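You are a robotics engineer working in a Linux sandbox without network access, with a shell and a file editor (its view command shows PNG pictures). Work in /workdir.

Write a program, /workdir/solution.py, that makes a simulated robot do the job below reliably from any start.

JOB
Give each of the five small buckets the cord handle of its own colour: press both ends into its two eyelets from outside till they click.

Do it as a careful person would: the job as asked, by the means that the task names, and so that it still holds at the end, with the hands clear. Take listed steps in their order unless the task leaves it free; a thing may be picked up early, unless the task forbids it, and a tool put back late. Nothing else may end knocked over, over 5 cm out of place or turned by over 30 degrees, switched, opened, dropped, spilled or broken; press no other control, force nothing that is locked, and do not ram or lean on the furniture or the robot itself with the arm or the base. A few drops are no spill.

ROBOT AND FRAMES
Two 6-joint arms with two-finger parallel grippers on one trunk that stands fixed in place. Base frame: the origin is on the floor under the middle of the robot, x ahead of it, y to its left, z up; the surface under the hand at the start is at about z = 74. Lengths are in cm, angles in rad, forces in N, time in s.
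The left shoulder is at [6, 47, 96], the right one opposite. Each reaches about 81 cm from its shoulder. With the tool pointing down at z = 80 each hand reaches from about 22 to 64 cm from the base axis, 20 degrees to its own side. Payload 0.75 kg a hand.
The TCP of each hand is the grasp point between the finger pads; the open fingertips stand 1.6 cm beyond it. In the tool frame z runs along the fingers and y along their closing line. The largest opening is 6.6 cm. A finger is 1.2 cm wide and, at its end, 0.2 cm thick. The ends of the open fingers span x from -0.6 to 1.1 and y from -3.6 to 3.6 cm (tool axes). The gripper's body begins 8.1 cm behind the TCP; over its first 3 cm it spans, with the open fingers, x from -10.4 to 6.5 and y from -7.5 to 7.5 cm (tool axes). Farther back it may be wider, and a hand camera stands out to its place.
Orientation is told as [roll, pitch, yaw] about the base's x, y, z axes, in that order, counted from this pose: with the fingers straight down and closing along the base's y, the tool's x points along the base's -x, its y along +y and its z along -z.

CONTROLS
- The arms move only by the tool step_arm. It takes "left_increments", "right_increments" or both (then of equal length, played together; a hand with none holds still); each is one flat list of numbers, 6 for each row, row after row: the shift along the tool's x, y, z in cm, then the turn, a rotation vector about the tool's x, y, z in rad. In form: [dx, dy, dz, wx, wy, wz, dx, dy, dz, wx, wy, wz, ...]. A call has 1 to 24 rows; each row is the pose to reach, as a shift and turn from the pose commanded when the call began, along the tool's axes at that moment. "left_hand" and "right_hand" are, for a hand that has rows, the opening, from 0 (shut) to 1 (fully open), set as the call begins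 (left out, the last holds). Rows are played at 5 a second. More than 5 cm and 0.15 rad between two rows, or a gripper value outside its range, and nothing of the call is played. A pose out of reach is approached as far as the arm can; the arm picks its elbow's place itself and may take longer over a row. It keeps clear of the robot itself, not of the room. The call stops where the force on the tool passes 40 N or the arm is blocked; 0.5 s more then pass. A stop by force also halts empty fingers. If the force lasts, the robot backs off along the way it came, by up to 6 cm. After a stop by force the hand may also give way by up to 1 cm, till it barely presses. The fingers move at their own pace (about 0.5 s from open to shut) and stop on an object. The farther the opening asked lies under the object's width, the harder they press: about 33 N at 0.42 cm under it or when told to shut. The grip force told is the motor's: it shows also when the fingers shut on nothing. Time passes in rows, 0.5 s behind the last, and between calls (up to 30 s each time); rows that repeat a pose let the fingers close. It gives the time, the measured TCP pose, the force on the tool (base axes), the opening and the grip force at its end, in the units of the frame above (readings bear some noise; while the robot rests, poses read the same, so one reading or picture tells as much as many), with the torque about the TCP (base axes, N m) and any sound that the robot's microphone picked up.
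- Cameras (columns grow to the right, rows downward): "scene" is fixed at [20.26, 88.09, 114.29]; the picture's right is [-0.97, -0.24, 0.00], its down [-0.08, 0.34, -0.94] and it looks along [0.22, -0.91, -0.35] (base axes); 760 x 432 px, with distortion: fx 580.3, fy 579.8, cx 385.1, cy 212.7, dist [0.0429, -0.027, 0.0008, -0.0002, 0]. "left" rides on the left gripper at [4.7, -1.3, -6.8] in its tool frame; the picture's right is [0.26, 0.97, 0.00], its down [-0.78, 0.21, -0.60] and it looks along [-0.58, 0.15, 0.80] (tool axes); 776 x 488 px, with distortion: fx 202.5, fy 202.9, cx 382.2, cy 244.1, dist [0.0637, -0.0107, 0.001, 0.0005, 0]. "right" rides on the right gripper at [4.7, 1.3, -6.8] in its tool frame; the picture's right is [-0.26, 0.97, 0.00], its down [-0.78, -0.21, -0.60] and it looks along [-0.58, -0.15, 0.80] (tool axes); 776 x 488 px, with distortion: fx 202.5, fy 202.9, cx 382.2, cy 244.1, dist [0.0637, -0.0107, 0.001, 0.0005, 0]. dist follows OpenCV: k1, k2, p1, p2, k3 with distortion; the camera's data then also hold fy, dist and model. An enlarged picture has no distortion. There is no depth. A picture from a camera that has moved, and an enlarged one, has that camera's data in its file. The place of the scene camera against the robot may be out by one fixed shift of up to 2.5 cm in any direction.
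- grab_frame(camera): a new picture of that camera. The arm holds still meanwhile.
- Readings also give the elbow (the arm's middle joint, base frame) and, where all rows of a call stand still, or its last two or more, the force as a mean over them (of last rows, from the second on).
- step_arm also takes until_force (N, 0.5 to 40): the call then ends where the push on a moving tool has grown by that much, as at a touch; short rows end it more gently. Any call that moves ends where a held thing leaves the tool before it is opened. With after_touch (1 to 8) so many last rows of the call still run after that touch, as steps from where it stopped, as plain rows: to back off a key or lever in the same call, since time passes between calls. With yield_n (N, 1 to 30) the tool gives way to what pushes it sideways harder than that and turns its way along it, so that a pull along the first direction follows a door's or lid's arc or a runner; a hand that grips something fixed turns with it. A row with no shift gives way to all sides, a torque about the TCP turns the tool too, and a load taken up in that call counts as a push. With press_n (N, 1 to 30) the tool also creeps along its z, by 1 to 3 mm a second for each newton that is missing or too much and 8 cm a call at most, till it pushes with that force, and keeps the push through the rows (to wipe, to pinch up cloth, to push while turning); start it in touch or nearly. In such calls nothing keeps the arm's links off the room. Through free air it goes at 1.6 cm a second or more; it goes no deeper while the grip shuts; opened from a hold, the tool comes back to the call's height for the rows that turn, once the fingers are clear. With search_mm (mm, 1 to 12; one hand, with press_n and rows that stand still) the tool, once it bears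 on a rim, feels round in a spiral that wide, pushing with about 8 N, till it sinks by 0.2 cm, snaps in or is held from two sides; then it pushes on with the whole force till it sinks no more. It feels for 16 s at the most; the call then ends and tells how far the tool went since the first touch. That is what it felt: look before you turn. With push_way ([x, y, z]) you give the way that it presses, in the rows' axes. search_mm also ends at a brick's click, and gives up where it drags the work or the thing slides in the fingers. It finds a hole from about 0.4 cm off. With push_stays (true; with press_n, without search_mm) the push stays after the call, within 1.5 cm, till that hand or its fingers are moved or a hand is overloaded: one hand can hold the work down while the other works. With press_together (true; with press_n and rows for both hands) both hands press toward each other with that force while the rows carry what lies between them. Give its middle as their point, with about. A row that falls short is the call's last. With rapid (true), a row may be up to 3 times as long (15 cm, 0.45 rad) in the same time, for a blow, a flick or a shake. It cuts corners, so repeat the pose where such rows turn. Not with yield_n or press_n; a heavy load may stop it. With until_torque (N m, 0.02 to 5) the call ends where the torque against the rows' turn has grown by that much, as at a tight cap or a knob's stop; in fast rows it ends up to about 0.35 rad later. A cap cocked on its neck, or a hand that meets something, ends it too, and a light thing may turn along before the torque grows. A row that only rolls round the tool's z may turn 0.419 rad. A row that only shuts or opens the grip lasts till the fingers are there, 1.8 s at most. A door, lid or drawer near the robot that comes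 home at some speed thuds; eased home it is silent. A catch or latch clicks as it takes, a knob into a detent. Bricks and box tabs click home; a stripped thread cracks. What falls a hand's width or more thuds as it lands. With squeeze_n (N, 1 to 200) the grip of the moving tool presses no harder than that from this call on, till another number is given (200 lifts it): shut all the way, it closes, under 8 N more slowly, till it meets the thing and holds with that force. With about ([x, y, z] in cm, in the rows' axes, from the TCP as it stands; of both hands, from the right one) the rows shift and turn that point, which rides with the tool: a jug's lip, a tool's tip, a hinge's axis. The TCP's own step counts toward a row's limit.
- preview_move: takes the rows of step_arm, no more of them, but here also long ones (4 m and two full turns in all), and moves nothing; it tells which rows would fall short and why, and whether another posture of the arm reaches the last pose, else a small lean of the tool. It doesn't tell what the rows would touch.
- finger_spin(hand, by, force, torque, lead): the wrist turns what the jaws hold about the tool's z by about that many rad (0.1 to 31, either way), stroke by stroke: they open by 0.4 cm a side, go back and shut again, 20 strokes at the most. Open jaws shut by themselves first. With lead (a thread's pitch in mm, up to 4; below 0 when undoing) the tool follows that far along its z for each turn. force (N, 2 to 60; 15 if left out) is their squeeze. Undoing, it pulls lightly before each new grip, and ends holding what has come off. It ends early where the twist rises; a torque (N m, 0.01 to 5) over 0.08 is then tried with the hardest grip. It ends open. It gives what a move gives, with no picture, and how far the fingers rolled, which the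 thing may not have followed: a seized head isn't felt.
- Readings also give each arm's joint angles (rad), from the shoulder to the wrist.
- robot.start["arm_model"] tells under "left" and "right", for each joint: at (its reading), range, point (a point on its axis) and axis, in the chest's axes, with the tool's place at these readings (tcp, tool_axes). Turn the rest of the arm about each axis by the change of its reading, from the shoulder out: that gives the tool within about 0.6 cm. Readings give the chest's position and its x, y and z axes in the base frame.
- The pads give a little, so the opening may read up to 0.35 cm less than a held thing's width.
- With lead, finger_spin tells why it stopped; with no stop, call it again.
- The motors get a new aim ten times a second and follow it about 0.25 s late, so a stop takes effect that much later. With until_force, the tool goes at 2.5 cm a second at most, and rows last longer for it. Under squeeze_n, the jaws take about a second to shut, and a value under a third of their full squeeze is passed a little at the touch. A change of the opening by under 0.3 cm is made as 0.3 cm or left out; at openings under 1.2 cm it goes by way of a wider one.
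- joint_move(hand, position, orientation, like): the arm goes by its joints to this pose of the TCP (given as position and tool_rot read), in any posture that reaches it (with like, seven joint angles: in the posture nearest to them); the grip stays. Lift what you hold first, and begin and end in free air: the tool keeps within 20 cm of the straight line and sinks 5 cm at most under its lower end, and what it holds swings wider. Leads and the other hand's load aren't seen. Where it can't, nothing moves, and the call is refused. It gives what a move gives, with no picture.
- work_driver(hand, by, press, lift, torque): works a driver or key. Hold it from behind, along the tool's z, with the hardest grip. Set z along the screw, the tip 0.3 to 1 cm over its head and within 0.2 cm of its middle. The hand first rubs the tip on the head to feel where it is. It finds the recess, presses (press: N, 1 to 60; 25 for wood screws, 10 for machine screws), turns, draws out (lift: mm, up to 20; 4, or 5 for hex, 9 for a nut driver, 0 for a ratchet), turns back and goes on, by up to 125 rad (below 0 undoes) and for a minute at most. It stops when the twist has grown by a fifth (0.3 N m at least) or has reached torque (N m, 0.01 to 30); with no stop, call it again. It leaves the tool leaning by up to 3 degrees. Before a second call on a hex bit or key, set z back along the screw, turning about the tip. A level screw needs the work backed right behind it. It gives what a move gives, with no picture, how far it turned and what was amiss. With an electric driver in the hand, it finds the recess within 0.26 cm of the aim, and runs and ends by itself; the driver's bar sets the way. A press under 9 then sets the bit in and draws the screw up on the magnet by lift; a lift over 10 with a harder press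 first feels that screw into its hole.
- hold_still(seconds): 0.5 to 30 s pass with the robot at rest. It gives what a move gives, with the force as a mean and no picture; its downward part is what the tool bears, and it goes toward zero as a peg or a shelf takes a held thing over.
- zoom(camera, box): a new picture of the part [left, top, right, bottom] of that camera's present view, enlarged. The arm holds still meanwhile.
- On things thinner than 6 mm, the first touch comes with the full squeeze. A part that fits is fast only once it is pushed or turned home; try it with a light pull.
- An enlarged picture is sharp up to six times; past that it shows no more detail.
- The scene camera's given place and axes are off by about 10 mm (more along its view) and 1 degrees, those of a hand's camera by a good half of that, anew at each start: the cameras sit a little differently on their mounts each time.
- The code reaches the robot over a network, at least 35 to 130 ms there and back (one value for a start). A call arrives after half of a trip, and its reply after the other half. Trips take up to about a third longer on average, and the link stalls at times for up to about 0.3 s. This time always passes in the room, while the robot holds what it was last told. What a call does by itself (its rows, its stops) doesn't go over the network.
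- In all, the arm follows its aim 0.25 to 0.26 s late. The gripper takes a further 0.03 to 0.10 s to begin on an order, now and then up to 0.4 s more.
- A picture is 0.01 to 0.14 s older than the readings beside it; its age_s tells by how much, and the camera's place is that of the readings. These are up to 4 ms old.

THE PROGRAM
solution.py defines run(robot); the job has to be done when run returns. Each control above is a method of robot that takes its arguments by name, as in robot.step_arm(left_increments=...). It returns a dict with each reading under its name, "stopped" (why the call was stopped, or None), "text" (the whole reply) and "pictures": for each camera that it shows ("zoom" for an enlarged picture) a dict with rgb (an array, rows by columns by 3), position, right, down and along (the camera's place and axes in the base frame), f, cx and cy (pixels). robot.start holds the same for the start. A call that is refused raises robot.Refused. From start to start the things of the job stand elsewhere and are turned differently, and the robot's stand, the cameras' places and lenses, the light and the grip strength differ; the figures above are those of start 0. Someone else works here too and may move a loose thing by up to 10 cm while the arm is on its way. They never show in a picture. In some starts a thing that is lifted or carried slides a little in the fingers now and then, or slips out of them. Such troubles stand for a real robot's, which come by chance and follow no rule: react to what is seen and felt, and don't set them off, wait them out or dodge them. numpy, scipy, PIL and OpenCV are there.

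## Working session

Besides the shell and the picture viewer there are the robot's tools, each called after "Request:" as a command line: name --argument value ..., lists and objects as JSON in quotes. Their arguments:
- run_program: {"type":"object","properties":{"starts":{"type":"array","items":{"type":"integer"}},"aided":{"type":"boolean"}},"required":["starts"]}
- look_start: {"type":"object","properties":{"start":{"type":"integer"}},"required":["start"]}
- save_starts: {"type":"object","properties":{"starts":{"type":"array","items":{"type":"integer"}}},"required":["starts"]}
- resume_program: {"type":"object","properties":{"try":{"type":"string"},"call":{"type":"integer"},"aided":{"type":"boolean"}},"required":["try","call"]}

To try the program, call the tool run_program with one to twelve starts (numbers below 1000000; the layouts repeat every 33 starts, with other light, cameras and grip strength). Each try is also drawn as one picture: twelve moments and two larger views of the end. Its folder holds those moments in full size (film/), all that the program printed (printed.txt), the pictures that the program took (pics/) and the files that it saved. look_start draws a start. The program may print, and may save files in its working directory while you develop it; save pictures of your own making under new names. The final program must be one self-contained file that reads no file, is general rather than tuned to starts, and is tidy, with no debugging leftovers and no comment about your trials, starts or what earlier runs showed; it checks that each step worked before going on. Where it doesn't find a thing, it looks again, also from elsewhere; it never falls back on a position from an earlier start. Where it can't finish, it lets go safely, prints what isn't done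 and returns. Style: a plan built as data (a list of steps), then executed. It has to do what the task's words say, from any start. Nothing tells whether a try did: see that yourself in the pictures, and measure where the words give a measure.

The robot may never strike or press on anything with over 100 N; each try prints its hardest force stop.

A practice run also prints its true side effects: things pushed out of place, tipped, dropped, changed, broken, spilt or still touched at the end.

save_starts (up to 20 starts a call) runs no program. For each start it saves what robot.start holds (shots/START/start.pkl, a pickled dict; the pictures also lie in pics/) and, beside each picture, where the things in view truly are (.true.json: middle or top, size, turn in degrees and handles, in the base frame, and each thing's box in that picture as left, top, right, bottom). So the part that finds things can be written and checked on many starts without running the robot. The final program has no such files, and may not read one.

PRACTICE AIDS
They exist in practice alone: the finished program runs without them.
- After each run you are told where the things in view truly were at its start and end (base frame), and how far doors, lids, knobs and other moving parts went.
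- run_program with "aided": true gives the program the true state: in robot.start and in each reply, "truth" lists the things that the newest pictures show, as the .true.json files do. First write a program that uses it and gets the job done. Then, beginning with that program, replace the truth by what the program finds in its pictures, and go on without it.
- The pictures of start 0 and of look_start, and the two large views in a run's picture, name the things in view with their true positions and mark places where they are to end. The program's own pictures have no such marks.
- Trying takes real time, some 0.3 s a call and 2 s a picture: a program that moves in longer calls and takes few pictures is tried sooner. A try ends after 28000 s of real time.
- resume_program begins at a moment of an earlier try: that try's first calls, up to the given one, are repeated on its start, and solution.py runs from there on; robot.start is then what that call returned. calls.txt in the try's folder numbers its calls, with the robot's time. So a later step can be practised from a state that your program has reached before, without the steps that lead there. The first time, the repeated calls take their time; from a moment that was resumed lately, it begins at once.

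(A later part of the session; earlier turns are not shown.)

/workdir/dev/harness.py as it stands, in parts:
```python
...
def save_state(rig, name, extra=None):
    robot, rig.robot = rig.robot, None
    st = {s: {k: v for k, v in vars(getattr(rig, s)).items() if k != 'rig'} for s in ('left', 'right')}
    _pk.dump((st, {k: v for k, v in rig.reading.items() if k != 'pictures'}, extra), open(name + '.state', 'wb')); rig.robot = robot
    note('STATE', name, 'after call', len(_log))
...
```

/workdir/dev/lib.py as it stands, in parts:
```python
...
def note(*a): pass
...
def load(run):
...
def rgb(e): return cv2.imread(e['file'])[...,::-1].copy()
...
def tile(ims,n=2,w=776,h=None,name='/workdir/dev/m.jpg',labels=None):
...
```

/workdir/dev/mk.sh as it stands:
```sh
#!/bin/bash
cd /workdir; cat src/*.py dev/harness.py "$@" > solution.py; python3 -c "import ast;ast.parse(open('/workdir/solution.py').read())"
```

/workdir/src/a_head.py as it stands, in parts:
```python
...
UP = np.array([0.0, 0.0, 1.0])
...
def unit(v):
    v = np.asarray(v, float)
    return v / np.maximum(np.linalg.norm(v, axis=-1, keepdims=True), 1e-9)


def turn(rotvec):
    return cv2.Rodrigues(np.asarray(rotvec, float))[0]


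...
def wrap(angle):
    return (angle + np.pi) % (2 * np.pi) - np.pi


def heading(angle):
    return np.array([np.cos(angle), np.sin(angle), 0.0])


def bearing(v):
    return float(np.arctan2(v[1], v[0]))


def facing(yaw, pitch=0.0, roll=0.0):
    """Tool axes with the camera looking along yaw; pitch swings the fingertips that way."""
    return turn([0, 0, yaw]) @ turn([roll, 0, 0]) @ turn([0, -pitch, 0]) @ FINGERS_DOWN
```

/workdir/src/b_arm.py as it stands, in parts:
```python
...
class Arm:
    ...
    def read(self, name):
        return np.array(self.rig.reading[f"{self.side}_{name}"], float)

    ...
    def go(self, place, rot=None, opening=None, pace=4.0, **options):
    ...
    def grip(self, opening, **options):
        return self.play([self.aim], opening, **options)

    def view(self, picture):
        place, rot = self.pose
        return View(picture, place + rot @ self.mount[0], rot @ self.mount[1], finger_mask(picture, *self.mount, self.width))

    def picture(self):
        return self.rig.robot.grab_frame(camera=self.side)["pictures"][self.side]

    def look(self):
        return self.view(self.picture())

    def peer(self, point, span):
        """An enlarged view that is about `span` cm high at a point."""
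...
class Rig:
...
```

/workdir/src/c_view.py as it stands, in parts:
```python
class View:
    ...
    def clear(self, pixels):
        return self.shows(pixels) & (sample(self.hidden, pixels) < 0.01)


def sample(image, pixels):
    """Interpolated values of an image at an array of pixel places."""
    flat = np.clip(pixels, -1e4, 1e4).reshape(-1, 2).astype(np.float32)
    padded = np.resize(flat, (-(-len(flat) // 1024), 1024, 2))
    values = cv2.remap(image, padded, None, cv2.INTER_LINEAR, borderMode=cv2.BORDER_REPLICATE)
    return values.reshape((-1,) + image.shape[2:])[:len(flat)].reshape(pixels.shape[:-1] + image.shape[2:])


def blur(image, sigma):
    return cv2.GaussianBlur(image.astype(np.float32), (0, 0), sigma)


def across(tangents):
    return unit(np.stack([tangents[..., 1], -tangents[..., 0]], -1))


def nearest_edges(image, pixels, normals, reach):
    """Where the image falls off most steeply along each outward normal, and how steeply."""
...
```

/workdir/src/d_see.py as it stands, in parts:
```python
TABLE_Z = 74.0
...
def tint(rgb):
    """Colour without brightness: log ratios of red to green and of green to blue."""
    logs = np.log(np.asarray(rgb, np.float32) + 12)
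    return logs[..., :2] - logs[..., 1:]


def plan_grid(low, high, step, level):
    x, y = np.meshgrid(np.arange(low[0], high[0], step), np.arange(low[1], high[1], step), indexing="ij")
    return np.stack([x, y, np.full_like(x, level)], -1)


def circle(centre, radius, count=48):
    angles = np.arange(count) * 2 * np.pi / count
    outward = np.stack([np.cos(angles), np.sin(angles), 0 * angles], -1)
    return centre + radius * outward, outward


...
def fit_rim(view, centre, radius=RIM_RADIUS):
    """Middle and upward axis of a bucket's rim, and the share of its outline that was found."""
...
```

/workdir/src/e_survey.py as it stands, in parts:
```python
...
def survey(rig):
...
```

View /workdir/dev/m.jpg

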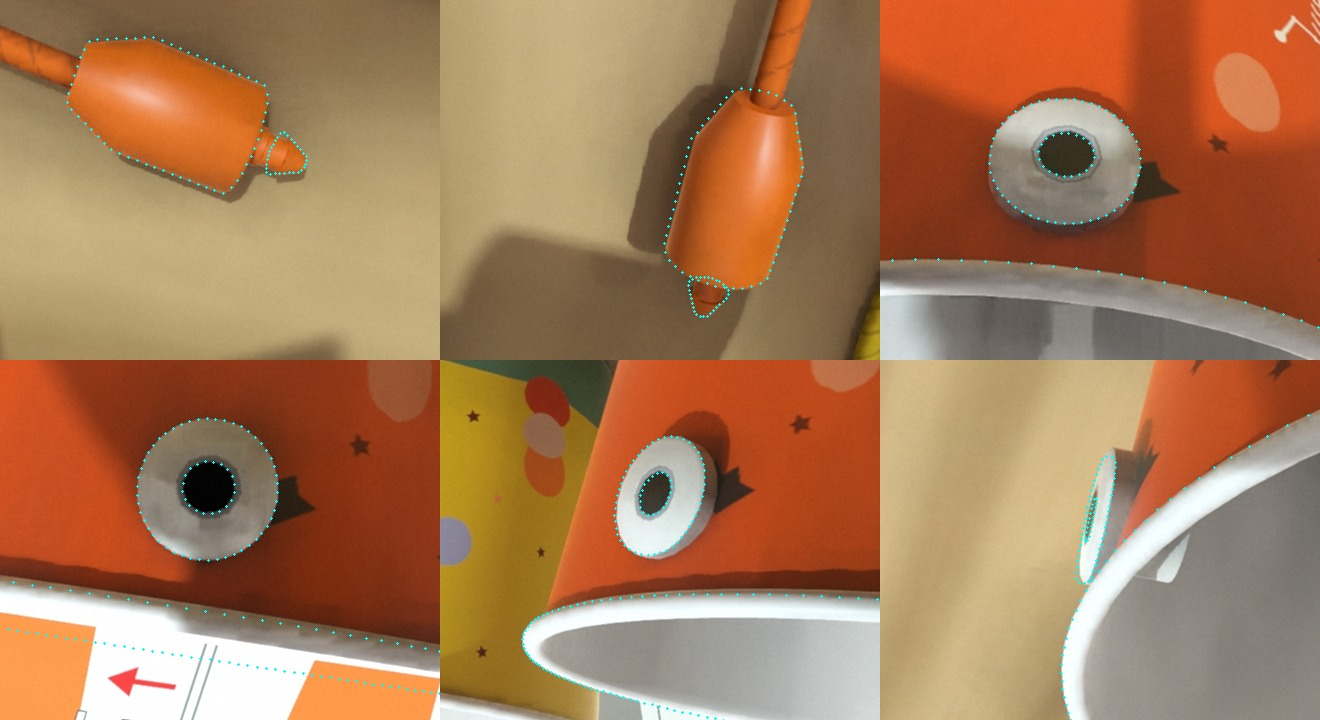

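```bash
cd /workdir; sed -i 's/^RIM_HEIGHT, RIM_RADIUS, RIM_ROLL = .*/RIM_HEIGHT, RIM_RADIUS, RIM_ROLL = 10.55, 6.06, 0.17\nFOOT_RADIUS = 4.5\nEYE_OUT, EYE_DROP, EYE_RADIUS, HOLE_RADIUS = 5.98, 1.32, 0.685, 0.254\nPLUG_RADIUS, PIN_LENGTH = 0.65, 0.8\nPLUG_BODY = [(0.0, 0.65), (-1.3, 0.65), (-1.93, 0.36)]\nPLUG_BARB = [(0.8, 0.08), (0.46, 0.23)]\nTINTS = {"green": (-0.7, 0.35), "yellow": (0.0, 0.8), "orange": (0.5, 0.4), "purple": (0.17, -0.95), "black": (-0.15, -0.33)}/' src/d_see.py
cat >> src/d_see.py <<'E'

def likeness(rgb, wood, colour):
    """How much each pixel looks like a thing of this colour, from 0 to 1."""
    offset, aim = tint(rgb) - np.float32(wood), np.float32(TINTS[colour])
    along = offset @ aim / (aim @ aim)
    cosine = (unit(offset) @ unit(aim)).astype(np.float32)
    score = np.clip((along - 0.25) / 0.4, 0, 1) * np.clip((cosine - 0.82) / 0.1, 0, 1)
    if colour == "black":
        score *= np.clip((130 - rgb.max(-1)) / 30, 0, 1) * np.clip((1.9 - along) / 0.4, 0, 1)
    elif colour == "purple":
        score *= np.clip((along - 0.42) / 0.15, 0, 1)
    return score


def lathe(profile, count=32):
    """Points on a round solid about the x axis; the profile lists (x, radius)."""
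    angles = np.arange(count) * 2 * np.pi / count
    return np.vstack([np.stack([np.full(count, x), r * np.cos(angles), r * np.sin(angles)], 1) for x, r in profile])


def silhouette(view, place, rot, solid, count):
    """Evenly spread points of a convex solid that lie on its outline, and their outward normals in the picture."""
    pixels = view.pixels(place + solid @ rot.T)
    hull = cv2.convexHull(pixels.astype(np.float32), returnPoints=False)[:, 0]
    hull = np.r_[hull, hull[0]]
    length = np.r_[0, np.cumsum(np.linalg.norm(np.diff(pixels[hull], axis=0), axis=1) + 1e-6)]
    marks = (np.arange(count) + 0.5) / count * length[-1]
    k = np.searchsorted(length, marks) - 1
    part = ((marks - length[k]) / (length[k + 1] - length[k]))[:, None]
    return solid[hull[k]] * (1 - part) + solid[hull[k + 1]] * part, across(pixels[hull[k + 1]] - pixels[hull[k]])


def axes_along(direction, up=UP):
    x = unit(direction)
    y = unit(np.cross(up, x))
    return np.stack([x, y, np.cross(x, y)], 1)


def fit_solid(view, place, rot, edges_of, reaches, slack):
    """Moves a round solid till its outline lies on the picture's edges.

    edges_of(place, rot, reach) gives model points, normals, edge pixels and which of them count. slack is the
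    expected error along the solid's x, y, z and about its y and z. Returns place, axes and the number of edges that fit.
    """
    guess, fitting = np.zeros(5), 0

    def pose(x):
        return place + rot @ x[:3], rot @ turn([0, x[3], x[4]])

    for reach in reaches:
        points, normals, edges, good = edges_of(*pose(guess), reach)

        def misfit(x):
            p, r = pose(x)
            errors = ((view.pixels(p + points @ r.T) - edges) * normals).sum(1)[good] / max(0.8, reach / 5)
            return np.r_[np.sign(errors) * np.sqrt(np.log1p(errors ** 2)), x / slack]

        fit = least_squares(misfit, guess, x_scale=slack, max_nfev=25)
        guess, fitting = fit.x, int(np.sum(np.abs(fit.fun[:-5]) < 1.3))
    return *pose(guess), fitting


def plug_score(view, match, places, rot):
    """How well a plug fits at each of these places of its front face; match is the likeness picture."""
    middle = places.mean(0)
    rim, normals = silhouette(view, middle, rot, lathe(PLUG_BODY), 20)
    centre = np.array([-0.9, 0, 0])
    body = np.vstack([centre + (rim - centre) * 0.75, centre + (rim[::2] - centre) * 0.35])
    beside = np.linalg.norm(rim[:, 1:], axis=1) > 0.45
    around = (rim + unit(rim - centre) * 0.3)[beside]
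    cord = np.array([[-2.3, 0, 0], [-2.6, 0, 0], [-2.9, 0, -0.1]])
    ahead = np.array([[1.4, 0, 0], [1.7, 0, 0], [2.0, 0, -0.1]])

    def mean(points, unseen):
        pixels = view.pixels(places[:, None] + points @ rot.T)
        return np.where(view.clear(pixels), sample(match, pixels), unseen).mean(1)

    return mean(body, 0.4) - mean(around, 0.3) + 0.15 * (mean(cord, 0.5) - mean(ahead, 0.3) - 1)


def find_plugs(view, wood, colour, low=(15, -65), high=(70, 70), level=TABLE_Z + PLUG_RADIUS):
    """Cord ends of one colour as (score, front face, axes), best first."""
    step = 0.1
    grid = plan_grid(low, high, step, level)
    pixels = view.pixels(grid)
    match = likeness(blur(view.rgb, 0.7), wood, colour)
    seen = view.clear(pixels) & (unit(view.place - grid)[..., 2] > 0.4)
    mask = ndimage.binary_closing((sample(match, pixels) > 0.45) & seen, iterations=2)
    depth = cv2.distanceTransform(mask.astype(np.uint8), cv2.DIST_L2, 5) * step
    depth *= ndimage.maximum_filter(depth, 21) < 1.3
    depth = blur(depth, 2)
    offsets = np.mgrid[-0.6:0.61:0.15, -0.3:0.31:0.15, 0:1].reshape(3, -1).T + [0.8, 0, 0]
    found = []
    while depth.max() > 0.33 and len(found) < 12:
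        spot = grid[np.unravel_index(depth.argmax(), depth.shape)]
        depth[np.abs(grid - spot).max(-1) < 1.3] = 0
        options = []
        for yaw in np.arange(24) * np.pi / 12:
            rot = turn([0, 0, yaw])
            scores = plug_score(view, match, spot + offsets @ rot.T, rot)
            options.append((float(scores.max()), spot + rot @ offsets[scores.argmax()], rot))
        found.append(max(options, key=lambda option: option[0]))
    return sorted((f for f in found if f[0] > 0.45), key=lambda f: -f[0])


def fit_plug(view, wood, colour, place, rot, slack=(0.6, 0.6, 0.6, 0.06, 0.3)):
    """The exact pose of a plug in a close view."""
    smooth = blur(view.rgb, 0.8)
    match = blur(likeness(smooth, wood, colour), 1.0)
    scale = view.focal[0] / np.linalg.norm(place - view.place)

    def edges_of(p, r, reach):
        body, body_normals = silhouette(view, p, r, lathe(PLUG_BODY), 48)
        barb, barb_normals = silhouette(view, p, r, lathe(PLUG_BARB), 16)
        outline = view.pixels(p + body @ r.T)
        free = (((view.pixels(p + barb @ r.T)[:, None] - outline) * body_normals).sum(2).max(1) > 0.06 * scale) & (barb[:, 0] > 0.47)
        points, normals = np.vstack([body, barb[free]]), np.vstack([body_normals, barb_normals[free]])
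        edges, strength = nearest_edges(match if reach > 3.5 else smooth / 40, view.pixels(p + points @ r.T), normals, reach)
        return points, normals, edges, (strength > 0.2) & view.clear(edges + 2 * normals)

    return fit_solid(view, place, rot, edges_of, (max(4, round(0.25 * scale)), max(4, round(0.12 * scale)), 4, 3, 3), np.array(slack))


def eyelet_score(view, places, rots):
    """How much the picture looks like a white washer with a dark hole at each pose (x points out of the bucket)."""
    def ring(radius, count):
        pixels = view.pixels(places[:, None] + np.einsum("...ij,kj->...ki", rots, lathe([(0, radius)], count)))
        return sample(view.white, pixels), view.clear(pixels)

    hole, hole_seen = ring(0.12, 16)
    (inner, _), (outer, seen) = ring(0.42, 16), ring(0.57, 16)
    wall, wall_seen = ring(0.88, 16)
    face = np.minimum(inner, outer)
    over_hole = np.clip((face - hole) / (0.35 * face + 0.5), -1, 1) * (seen & hole_seen)
    over_wall = np.clip((face - wall) / (0.3 * face + 0.5), -1, 1) * (seen & wall_seen)
    return 0.55 * over_hole.mean(1) + 0.45 * over_wall.mean(1)


def find_eyelet(view, centre, axis):
    """The best place for an eyelet on the side of a bucket that faces the camera: score, place, axes."""
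    outward = circle(0, 1, 360)[1]
    outward = unit(outward - np.outer(outward @ axis, axis))
    places = centre + EYE_OUT * outward - EYE_DROP * axis
    shown = (unit(view.place - places) * outward).sum(1) > 0.2
    if not shown.any():
        return 0.0, None, None
    rots = np.stack([outward, np.cross(axis, outward), np.tile(axis, (360, 1))], 2)[shown]
    lifts = np.arange(-0.6, 0.61, 0.1)
    places, rots = (places[shown] + lifts[:, None, None] * axis).reshape(-1, 3), np.tile(rots, (len(lifts), 1, 1))
    scores = eyelet_score(view, places, rots)
    return float(scores.max()), places[scores.argmax()], rots[scores.argmax()]


def fit_eyelet(view, place, rot, search=2.0, slack=(0.6, 0.6, 0.6, 0.1, 0.2)):
    """The exact pose of an eyelet that lies within `search` cm of a place, and the number of edges that fit."""
    sight = axes_along(place - view.place, view.axes[:, 1])
    span = np.arange(-search, search + 0.01, 0.08)
    places = place + np.stack(np.meshgrid([-1.0, 0.0, 1.0], span, span), -1).reshape(-1, 3) @ sight.T
    place = places[eyelet_score(view, places, rot).argmax()]
    white = blur(view.rgb, 0.8).min(2)
    scale = view.focal[0] / np.linalg.norm(place - view.place)

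    def edges_of(p, r, reach):
        rim, rim_normals = silhouette(view, p, r, lathe([(0, EYE_RADIUS)], 64), 48)
        hole, hole_normals = silhouette(view, p, r, lathe([(0, HOLE_RADIUS)]), 20)
        sharp = unit(rim @ r.T) @ unit(view.place - p) < 0.1
        points, normals = np.vstack([rim[sharp], hole]), np.vstack([rim_normals[sharp], -hole_normals])
        edges, strength = nearest_edges(white, view.pixels(p + points @ r.T), normals, reach)
        return points, normals, edges, (strength > 8) & view.clear(edges + 2 * normals) & view.clear(edges - 2 * normals)

    return fit_solid(view, place, rot, edges_of, (max(3, round(0.12 * scale)), max(3, round(0.06 * scale)), 3, 3), np.array(slack))

E
cat > dev/e1.py <<'E'
def _main(robot):
    rig=Rig(robot); L,R=rig.left,rig.right
    B=survey(rig); save_state(rig,'s1',B)
    b=np.r_[B[np.argmin(np.linalg.norm(B-[51.5,3],axis=1))],84.55]
    R.go(b+[-12,0,10],facing(0,.3)); v=R.peer(b,18); b,ax,sh=fit_rim(v,b); sc,e,Q=find_eyelet(v,b,UP); note('bucket',b,ax,sh,sc,bearing(Q[:,0]))
    ang=bearing(Q[:,0])+0.45; g=b+5.6*heading(ang)-[0,0,1.2]; rot=facing(ang-np.pi/2,0.2,0.12)
    R.go(g-5*rot[:,2],rot,4.0); v=R.look(); b2,ax,sh=fit_rim(v,b); note('again',b2,ax,sh); g=g+b2-b
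    R.go(g,rot); R.grip(0); note(R.width); R.look()
    p,r=R.pose; Z=turn([0,0,wrap(-np.pi/2-bearing(Q[:,0]))]); c=np.array([41.5,3,b2[2]])
    R.go(p+[0,0,2.5],r); R.go(c+Z@(p-b2)+[0,0,2.5],Z@r); R.look(); R.go(c+Z@(p-b2),Z@r); R.look()
    # plug
    p=np.array([35,21,74.65]); rot=facing(1.4)
    L.go(p+[0,0,16],rot); L.go(p+[0,0,4.5]+2*heading(1.4),rot,3.2); v=L.peer(p,6)
    F=find_plugs(v,L.wood,'orange',p[:2]-3,p[:2]+3); note(F); q,Q,n=fit_plug(v,L.wood,'orange',*F[0][1:]); note('plug',q,Q[:,0],n)
    rot=facing(bearing(Q[:,0])); mid=q-.7*Q[:,0]
    L.go(mid+[0,0,2.2],rot); v=L.peer(q,4); q,Q,n=fit_plug(v,L.wood,'orange',q,Q); note('plug',q,Q[:,0],n); mid=q-.7*Q[:,0]
    L.go(mid+[0,0,.85],rot); v=L.peer(q,4); q,Q,n=fit_plug(v,L.wood,'orange',q,Q); p,r=L.pose; note('plug',q,Q[:,0],n,'in hand',r.T@(q-p),r.T@Q[:,0])
    L.grip(0); note(L.width,L.read('gripper_force')); L.peer(q,4); held=r.T@(q-p)
    L.go(mid+[0,0,12],rot); L.go([41.5,14,85],facing(-1.57)); L.look(); robot.grab_frame(camera='scene')
    e=c+[0,6,-1.3]; v=L.peer(e,5); e,Q,n=fit_eyelet(v,e,turn([0,0,1.57])); note('eye',e,Q[:,0],n)
    save_state(rig,'s2',(e,Q,held))
    for d in (1.5,.5):
        rot=facing(bearing(-Q[:,0])); L.go(e+Q[:,0]*(d+.8)-rot@(held*[1,0,1]),rot); v=L.peer(e,4); e,Q,n=fit_eyelet(v,e,Q,.8); p,r=L.pose; note('eye',e,Q[:,0],n,r.T@(e-p))
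    save_state(rig,'s3',(e,Q,held))
E
dev/mk.sh dev/e1.py
```

```text
(no output)
```

Request:
run_program --starts '[0]' --aided true

```text
start 0: the program ran to its end; ended at 60 s after 34 calls; force stops 0; side effects: none; picture: runs/009_start0/film.png
truly, at the start (base frame, cm): cord handle middle [31.6, -5.0, 74.3]; cord end middle [29.0, -13.3, 74.6], turned -2.0 degrees; cord end middle [33.6, -13.5, 74.6], turned 178.0 degrees; cord handle middle [32.6, -22.9, 74.3]; cord end middle [27.8, -30.1, 74.6], turned -16.0 degrees; cord end middle [32.3, -31.6, 74.6], turned 160.0 degrees; cord handle middle [31.4, 12.8, 74.3]; cord end middle [30.3, 21.5, 74.6], turned -6.0 degrees; cord end middle [35.0, 20.8, 74.6], turned 169.0 degrees; cord handle middle [30.3, 25.8, 74.3]; cord end middle [27.6, 34.1, 74.6], turned 4.0 degrees; cord end middle [32.4, 34.3, 74.6], turned 179.0 degrees; cord handle middle [36.1, -9.4, 74.3]; cord end middle [31.4, -2.0, 74.6], turned 18.0 degrees; cord end middle [36.1, -0.6, 74.6], turned -166.0 degrees; small bucket middle [51.1, 17.9, 79.4], turned -99.0 degrees
truly, at the end (base frame, cm): cord handle middle [31.6, -5.0, 74.3]; cord end middle [29.0, -13.3, 74.6], turned -2.0 degrees; cord end middle [33.6, -13.5, 74.6], turned 178.0 degrees; cord handle middle [32.6, -22.9, 74.3]; cord end middle [27.8, -30.1, 74.6], turned -16.0 degrees; cord end middle [32.3, -31.6, 74.6], turned 160.0 degrees; cord handle middle [31.4, 12.8, 74.3]; cord end middle [30.3, 21.5, 74.6], turned -6.0 degrees; cord end middle [35.0, 20.8, 74.6], turned 169.0 degrees; cord handle middle [30.3, 25.8, 74.3]; cord end middle [27.6, 34.1, 74.6], turned 4.0 degrees; cord end middle [32.4, 34.3, 74.6], turned 179.0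 degrees; cord handle middle [36.1, -9.4, 74.3]; cord end middle [31.4, -2.0, 74.6], turned 18.0 degrees; cord end middle [36.1, -0.6, 74.6], turned -166.0 degrees; small bucket middle [51.5, 3.0, 79.4], turned -86.0 degrees
Traceback (most recent call last):
  File "solution.py", line 693, in run
    _main(_Spy(robot))
    ~~~~~^^^^^^^^^^^^^
  File "solution.py", line 715, in _main
    R.go(g-5*rot[:,2],rot,4.0); v=R.look(); b2,ax,sh=fit_rim(v,b); note('again',b2,ax,sh); g=g+b2-b
    ~~~~^^^^^^^^^^^^^^^^^^^^^^
  File "solution.py", line 178, in go
    raise Trouble(f"the {self.side} hand cannot reach {place.round(1)}")
<run_path>.Trouble: the right hand cannot reach [47.7 -0.4 88.1]
```

```bash
cd /workdir; sed -n '/STATE s1/,$p' runs/009*/log.txt | tail -42; cd dev; cat > show.py <<'E'
from lib import *
run=sorted(glob.glob('/workdir/runs/'+sys.argv[1]+'*'))[0]
d=load(run); P=d['pics']; n=int(sys.argv[2]); w=int(sys.argv[3]); sel=sys.argv[4:]
Q=[]
for s in sel:
    a,b=(s.split('-')+[s])[:2]; Q+=[e for e in P if int(a)<=e['i']<=int(b)]
tile([rgb(e) for e in Q],n,w,labels=[f"{e['i']} {e['args']['camera']}" for e in Q])
E
python3 show.py 009 3 560 33-200
```

```text
[32] STATE s1 after call 32
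[33] go right [39.5  2.9 94.6] err [-0.28  0.01 -0.57] F [-4.4 -7.  -1.1] w 6.59
[34] bucket [51.542  2.958 84.401] [0.002 0.001 1.   ] 0.875 0.9828548431396484 -3.0717794835100207
[34] Traceback (most recent call last):
  File "solution.py", line 693, in run
    _main(_Spy(robot))
    ~~~~~^^^^^^^^^^^^^
  File "solution.py", line 715, in _main
    R.go(g-5*rot[:,2],rot,4.0); v=R.look(); b2,ax,sh=fit_rim(v,b); note('again',b2,ax,sh); g=g+b2-b
    ~~~~^^^^^^^^^^^^^^^^^^^^^^
  File "solution.py", line 178, in go
    raise Trouble(f"the {self.side} hand cannot reach {place.round(1)}")
<run_path>.Trouble: the right hand cannot reach [47.7 -0.4 88.1]
```

View /workdir/dev/m.jpg

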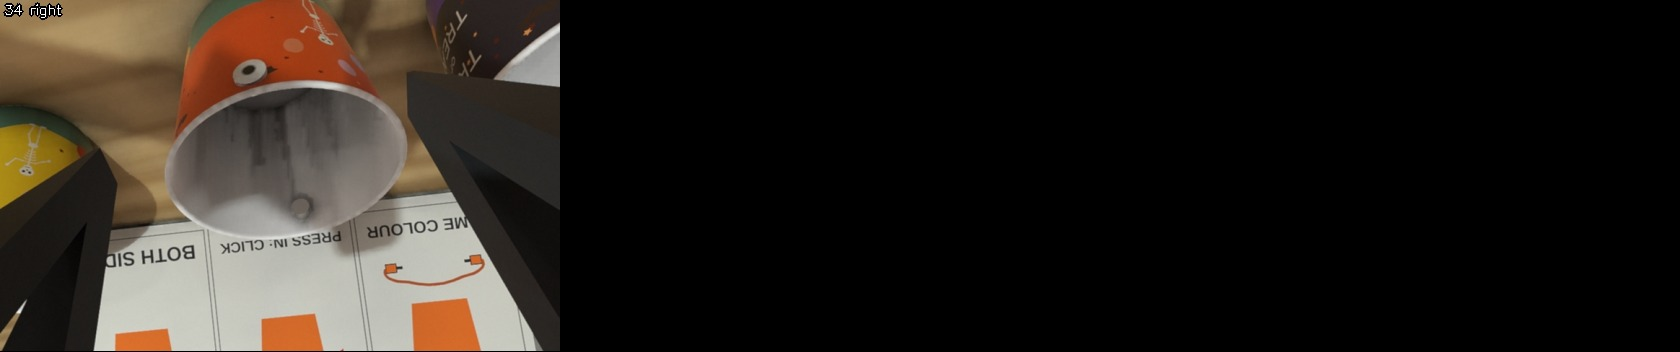

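```bash
cd /workdir; ls; ls src dev runs; cat src/a_head.py src/b_arm.py
```

```text
dev
pics
runs
shots
solution.py
src
start0
dev:
base.py
e1.py
err.pkl
harness.py
lib.py
m.jpg
mk.sh
mm.pkl
mont.py
show.py
t1.py
t2.py
t3.py
t4.py
t5.py
t6.py
t7.py
t8.py
t9.py
tile.py

runs:
003_start0
004_start0
005_start0
005_start33
005_start66
006_start0
007_start0
007_start1
007_start10
007_start2
008_start0
009_start0

src:
a_head.py
b_arm.py
c_view.py
d_see.py
e_survey.py
import cv2
import numpy as np
from scipy import ndimage
from scipy.cluster.hierarchy import fcluster, linkage
from scipy.optimize import least_squares
from scipy.spatial.transform import Rotation

UP = np.array([0.0, 0.0, 1.0])
FINGERS_DOWN = np.diag([-1.0, 1.0, -1.0])


def unit(v):
    v = np.asarray(v, float)
    return v / np.maximum(np.linalg.norm(v, axis=-1, keepdims=True), 1e-9)


def turn(rotvec):
    return cv2.Rodrigues(np.asarray(rotvec, float))[0]


def turn_of(matrix):
    return Rotation.from_matrix(matrix).as_rotvec()


def wrap(angle):
    return (angle + np.pi) % (2 * np.pi) - np.pi


def heading(angle):
    return np.array([np.cos(angle), np.sin(angle), 0.0])


def bearing(v):
    return float(np.arctan2(v[1], v[0]))


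def facing(yaw, pitch=0.0, roll=0.0):
    """Tool axes with the camera looking along yaw; pitch swings the fingertips that way."""
    return turn([0, 0, yaw]) @ turn([roll, 0, 0]) @ turn([0, -pitch, 0]) @ FINGERS_DOWN


class Trouble(Exception):
    """A step did not work out."""


class Arm:
    """One arm with its hand camera. Poses are true ones: the readings, corrected by `bias` and `shift`."""

    JOINTS = [0, 1, 3, 4, 5, 6]
    WIDE = 6.6

    def __init__(self, rig, side):
        self.rig, self.side = rig, side
        self.sign = 1 if side == "left" else -1
        model = rig.reading["arm_model"][side]
        chest = np.array(rig.reading["chest position"])
        self.at = np.array(model["at"])[self.JOINTS]
        self.limits = np.array(model["range"])[self.JOINTS]
        self.points = np.array(model["point"])[self.JOINTS] + chest
        self.axes = unit(np.array(model["axis"])[self.JOINTS])
        self.tool = (np.array(model["tcp"]) + chest, turn(turn_of(np.array(model["tool_axes"]).T)))
        self.shoulder = self.points[1]
        self.bias, self.shift = np.zeros(6), np.zeros(3)
        self.aim = self.told
        self.lag = np.array([[-2.5, -28, -5, -1, -1, -1], [2.5, 12, 6, 1, 1, 1]]) / 1000
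        picture, (place, rot) = rig.reading["pictures"][side], self.told
        self.mount = (rot.T @ (picture["position"] - place),
                      turn(turn_of(rot.T @ np.array([picture[name] for name in ("right", "down", "along")]).T)))
        self.lens = picture

    def read(self, name):
        return np.array(self.rig.reading[f"{self.side}_{name}"], float)

    @property
    def width(self):
        return float(self.read("grip_width"))

    @property
    def told(self):
        return self.read("position"), Rotation.from_euler("xyz", self.read("tool_rot")).as_matrix() @ FINGERS_DOWN

    @property
    def joints(self):
        coarse = self.read("joint angles")[self.JOINTS]
        fine = self.solve(*self.told, coarse)
        return coarse if fine is None or np.abs(fine - coarse).max() > 0.02 else fine

    @property
    def pose(self):
        return self.pose_at(self.joints)

    def pose_at(self, joints):
        place, rot = self.chain(joints + self.bias)[:2]
        return place + self.shift, rot

    def chain(self, joints):
        rot, shift, points, axes = np.eye(3), np.zeros(3), [], []
        for point, axis, angle in zip(self.points, self.axes, joints - self.at):
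            points.append(rot @ point + shift)
            axes.append(rot @ axis)
            rot = rot @ turn(axis * angle)
            shift = points[-1] - rot @ point
        return rot @ self.tool[0] + shift, rot @ self.tool[1], np.array(points), np.array(axes)

    def solve(self, place, rot, seed):
        joints = np.array(seed, float)
        for _ in range(25):
            p, r, points, axes = self.chain(joints)
            error = np.r_[place - p, 20 * turn_of(rot @ r.T)]
            if np.abs(error).max() < 2e-3:
                return joints
            jac = np.vstack([np.cross(axes, p - points).T, 20 * axes.T])
            step = np.linalg.solve(jac.T @ jac + 0.05 * np.eye(6), jac.T @ error)
            joints += step * min(1.0, 0.4 / np.abs(step).max())
        return None

    def posture(self, place, rot, margin=0.04):
        """The joint readings that bring the tool to a pose, or None where it is out of reach."""
        wrist = place + rot @ self.tool[1].T @ (self.points[4] - self.tool[0])
        links = np.linalg.norm(self.points[2] - self.shoulder) + np.linalg.norm(self.points[4] - self.points[2])
        if np.linalg.norm(wrist - self.shift - self.shoulder) > links - 0.5 - 8 * margin:
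            return None
        seed = self.at.copy()
        seed[0] += self.axes[0, 2] * wrap(bearing(wrist - self.shoulder) - bearing(self.points[4] - self.shoulder))
        _, now, _, axes = self.chain(seed)
        seed[5] += turn_of(rot @ now.T) @ axes[5]
        joints = self.solve(place - self.shift, rot, seed)
        if joints is None:
            return None
        joints = wrap(joints - self.bias)
        inside = (joints > self.limits[:, 0] + margin) & (joints < self.limits[:, 1] - margin)
        return joints if inside.all() and joints[4] > 0.15 and abs(joints[3]) < 1.5 else None

    def rows(self, poses):
        place, rot = self.aim
        return [float(v) for p, r in poses for v in np.r_[rot.T @ (p - place), turn_of(rot.T @ r)]]

    def route(self, order, pace):
        """Poses on a straight line to the given joint angles; the tool turns as the joints would."""
        start = self.solve(*self.aim, self.joints)
        start = self.joints if start is None else start
        p0, p1 = self.aim[0], self.chain(order)[0]
        count = max(1, int(np.ceil(np.linalg.norm(p1 - p0) / pace)))
        while True:
            parts = np.arange(1, count + 1) / count
            rots = [self.chain(start + t * (order - start))[1] for t in parts]
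            if max(np.linalg.norm(turn_of(a.T @ b)) for a, b in zip([self.aim[1]] + rots, rots)) < 0.145 or count > 90:
                return [(p0 + t * (p1 - p0), r) for t, r in zip(parts, rots)]
            count += 1 + count // 8

    def play(self, poses, opening=None, **options):
        if opening is not None:
            options[f"{self.side}_hand"] = opening / self.WIDE
        for first in range(0, len(poses), 24):
            part = poses[first:first + 24]
            reply = self.rig.step(**{f"{self.side}_increments": self.rows(part)}, **options)
            self.aim = part[-1]
            if reply["stopped"]:
                note("stopped", reply["stopped"])
                self.aim = self.told
                break
        return reply

    def drive(self, goal, opening=None, pace=4.0, **options):
        """Goes to the given joint readings, leading each joint by the lag that its friction has shown."""
        before = self.joints
        forward = np.clip((goal - before) / 0.002, -1, 1) / 2 + 0.5
        order = goal + self.lag[0] + forward * (self.lag[1] - self.lag[0])
        reply = self.play(self.route(order, pace), opening, **options)
        if not reply["stopped"]:
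            self.lag += 0.4 * np.clip(goal - self.joints, -0.015, 0.015) * (np.abs(forward - 0.5) > 0.25)
        return reply

    def go(self, place, rot=None, opening=None, pace=4.0, **options):
        place = np.array(place, float)
        goal = self.posture(place, self.pose[1] if rot is None else rot)
        if goal is None:
            raise Trouble(f"the {self.side} hand cannot reach {place.round(1)}")
        reply = self.drive(goal, opening, pace, **options)
        note("go", self.side, place.round(1), "err", (self.pose[0] - place).round(2), "F", self.read("contact_force"), "w", self.width)
        return reply

    def nudge(self, place, point=np.zeros(3), within=0.07, tries=5):
        """Brings a point of the tool to a near place, sparing the shoulder, whose friction is the largest."""
        for _ in range(tries):
            p, r, points, axes = self.chain(self.joints + self.bias)
            miss = place - (p + self.shift + r @ point)
            note("nudge", miss.round(2))
            if np.linalg.norm(miss) < within:
                break
            jac = np.vstack([np.cross(axes, p + r @ point - points).T, axes.T])
            jac[:, 1] = 0
            self.drive(self.joints + np.linalg.solve(jac.T @ jac + 0.1 * np.eye(6), jac[:3].T @ miss))

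    def grip(self, opening, **options):
        return self.play([self.aim], opening, **options)

    def view(self, picture):
        place, rot = self.pose
        return View(picture, place + rot @ self.mount[0], rot @ self.mount[1], finger_mask(picture, *self.mount, self.width))

    def picture(self):
        return self.rig.robot.grab_frame(camera=self.side)["pictures"][self.side]

    def look(self):
        return self.view(self.picture())

    def peer(self, point, span):
        """An enlarged view that is about `span` cm high at a point."""
        place, rot = self.pose
        lens = View(self.lens, place + rot @ self.mount[0], rot @ self.mount[1])
        depth = max((point - lens.place) @ lens.axes[:, 2], 3.0)
        half = np.clip(span * lens.focal[0] / depth / lens.size[1], 1 / 5.5, 0.9) * lens.size / 2
        middle = np.clip(lens.pixels(point), half, lens.size - half)
        box = [int(round(v)) for v in np.r_[middle - half, middle + half]]
        return self.view(self.rig.robot.zoom(camera=self.side, box=box)["pictures"]["zoom"])


class Rig:
    def __init__(self, robot):
        self.robot, self.reading = robot, robot.start
        self.left, self.right = Arm(self, "left"), Arm(self, "right")

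    def step(self, **arguments):
        self.reading = self.robot.step_arm(**arguments)
        return self.reading
```

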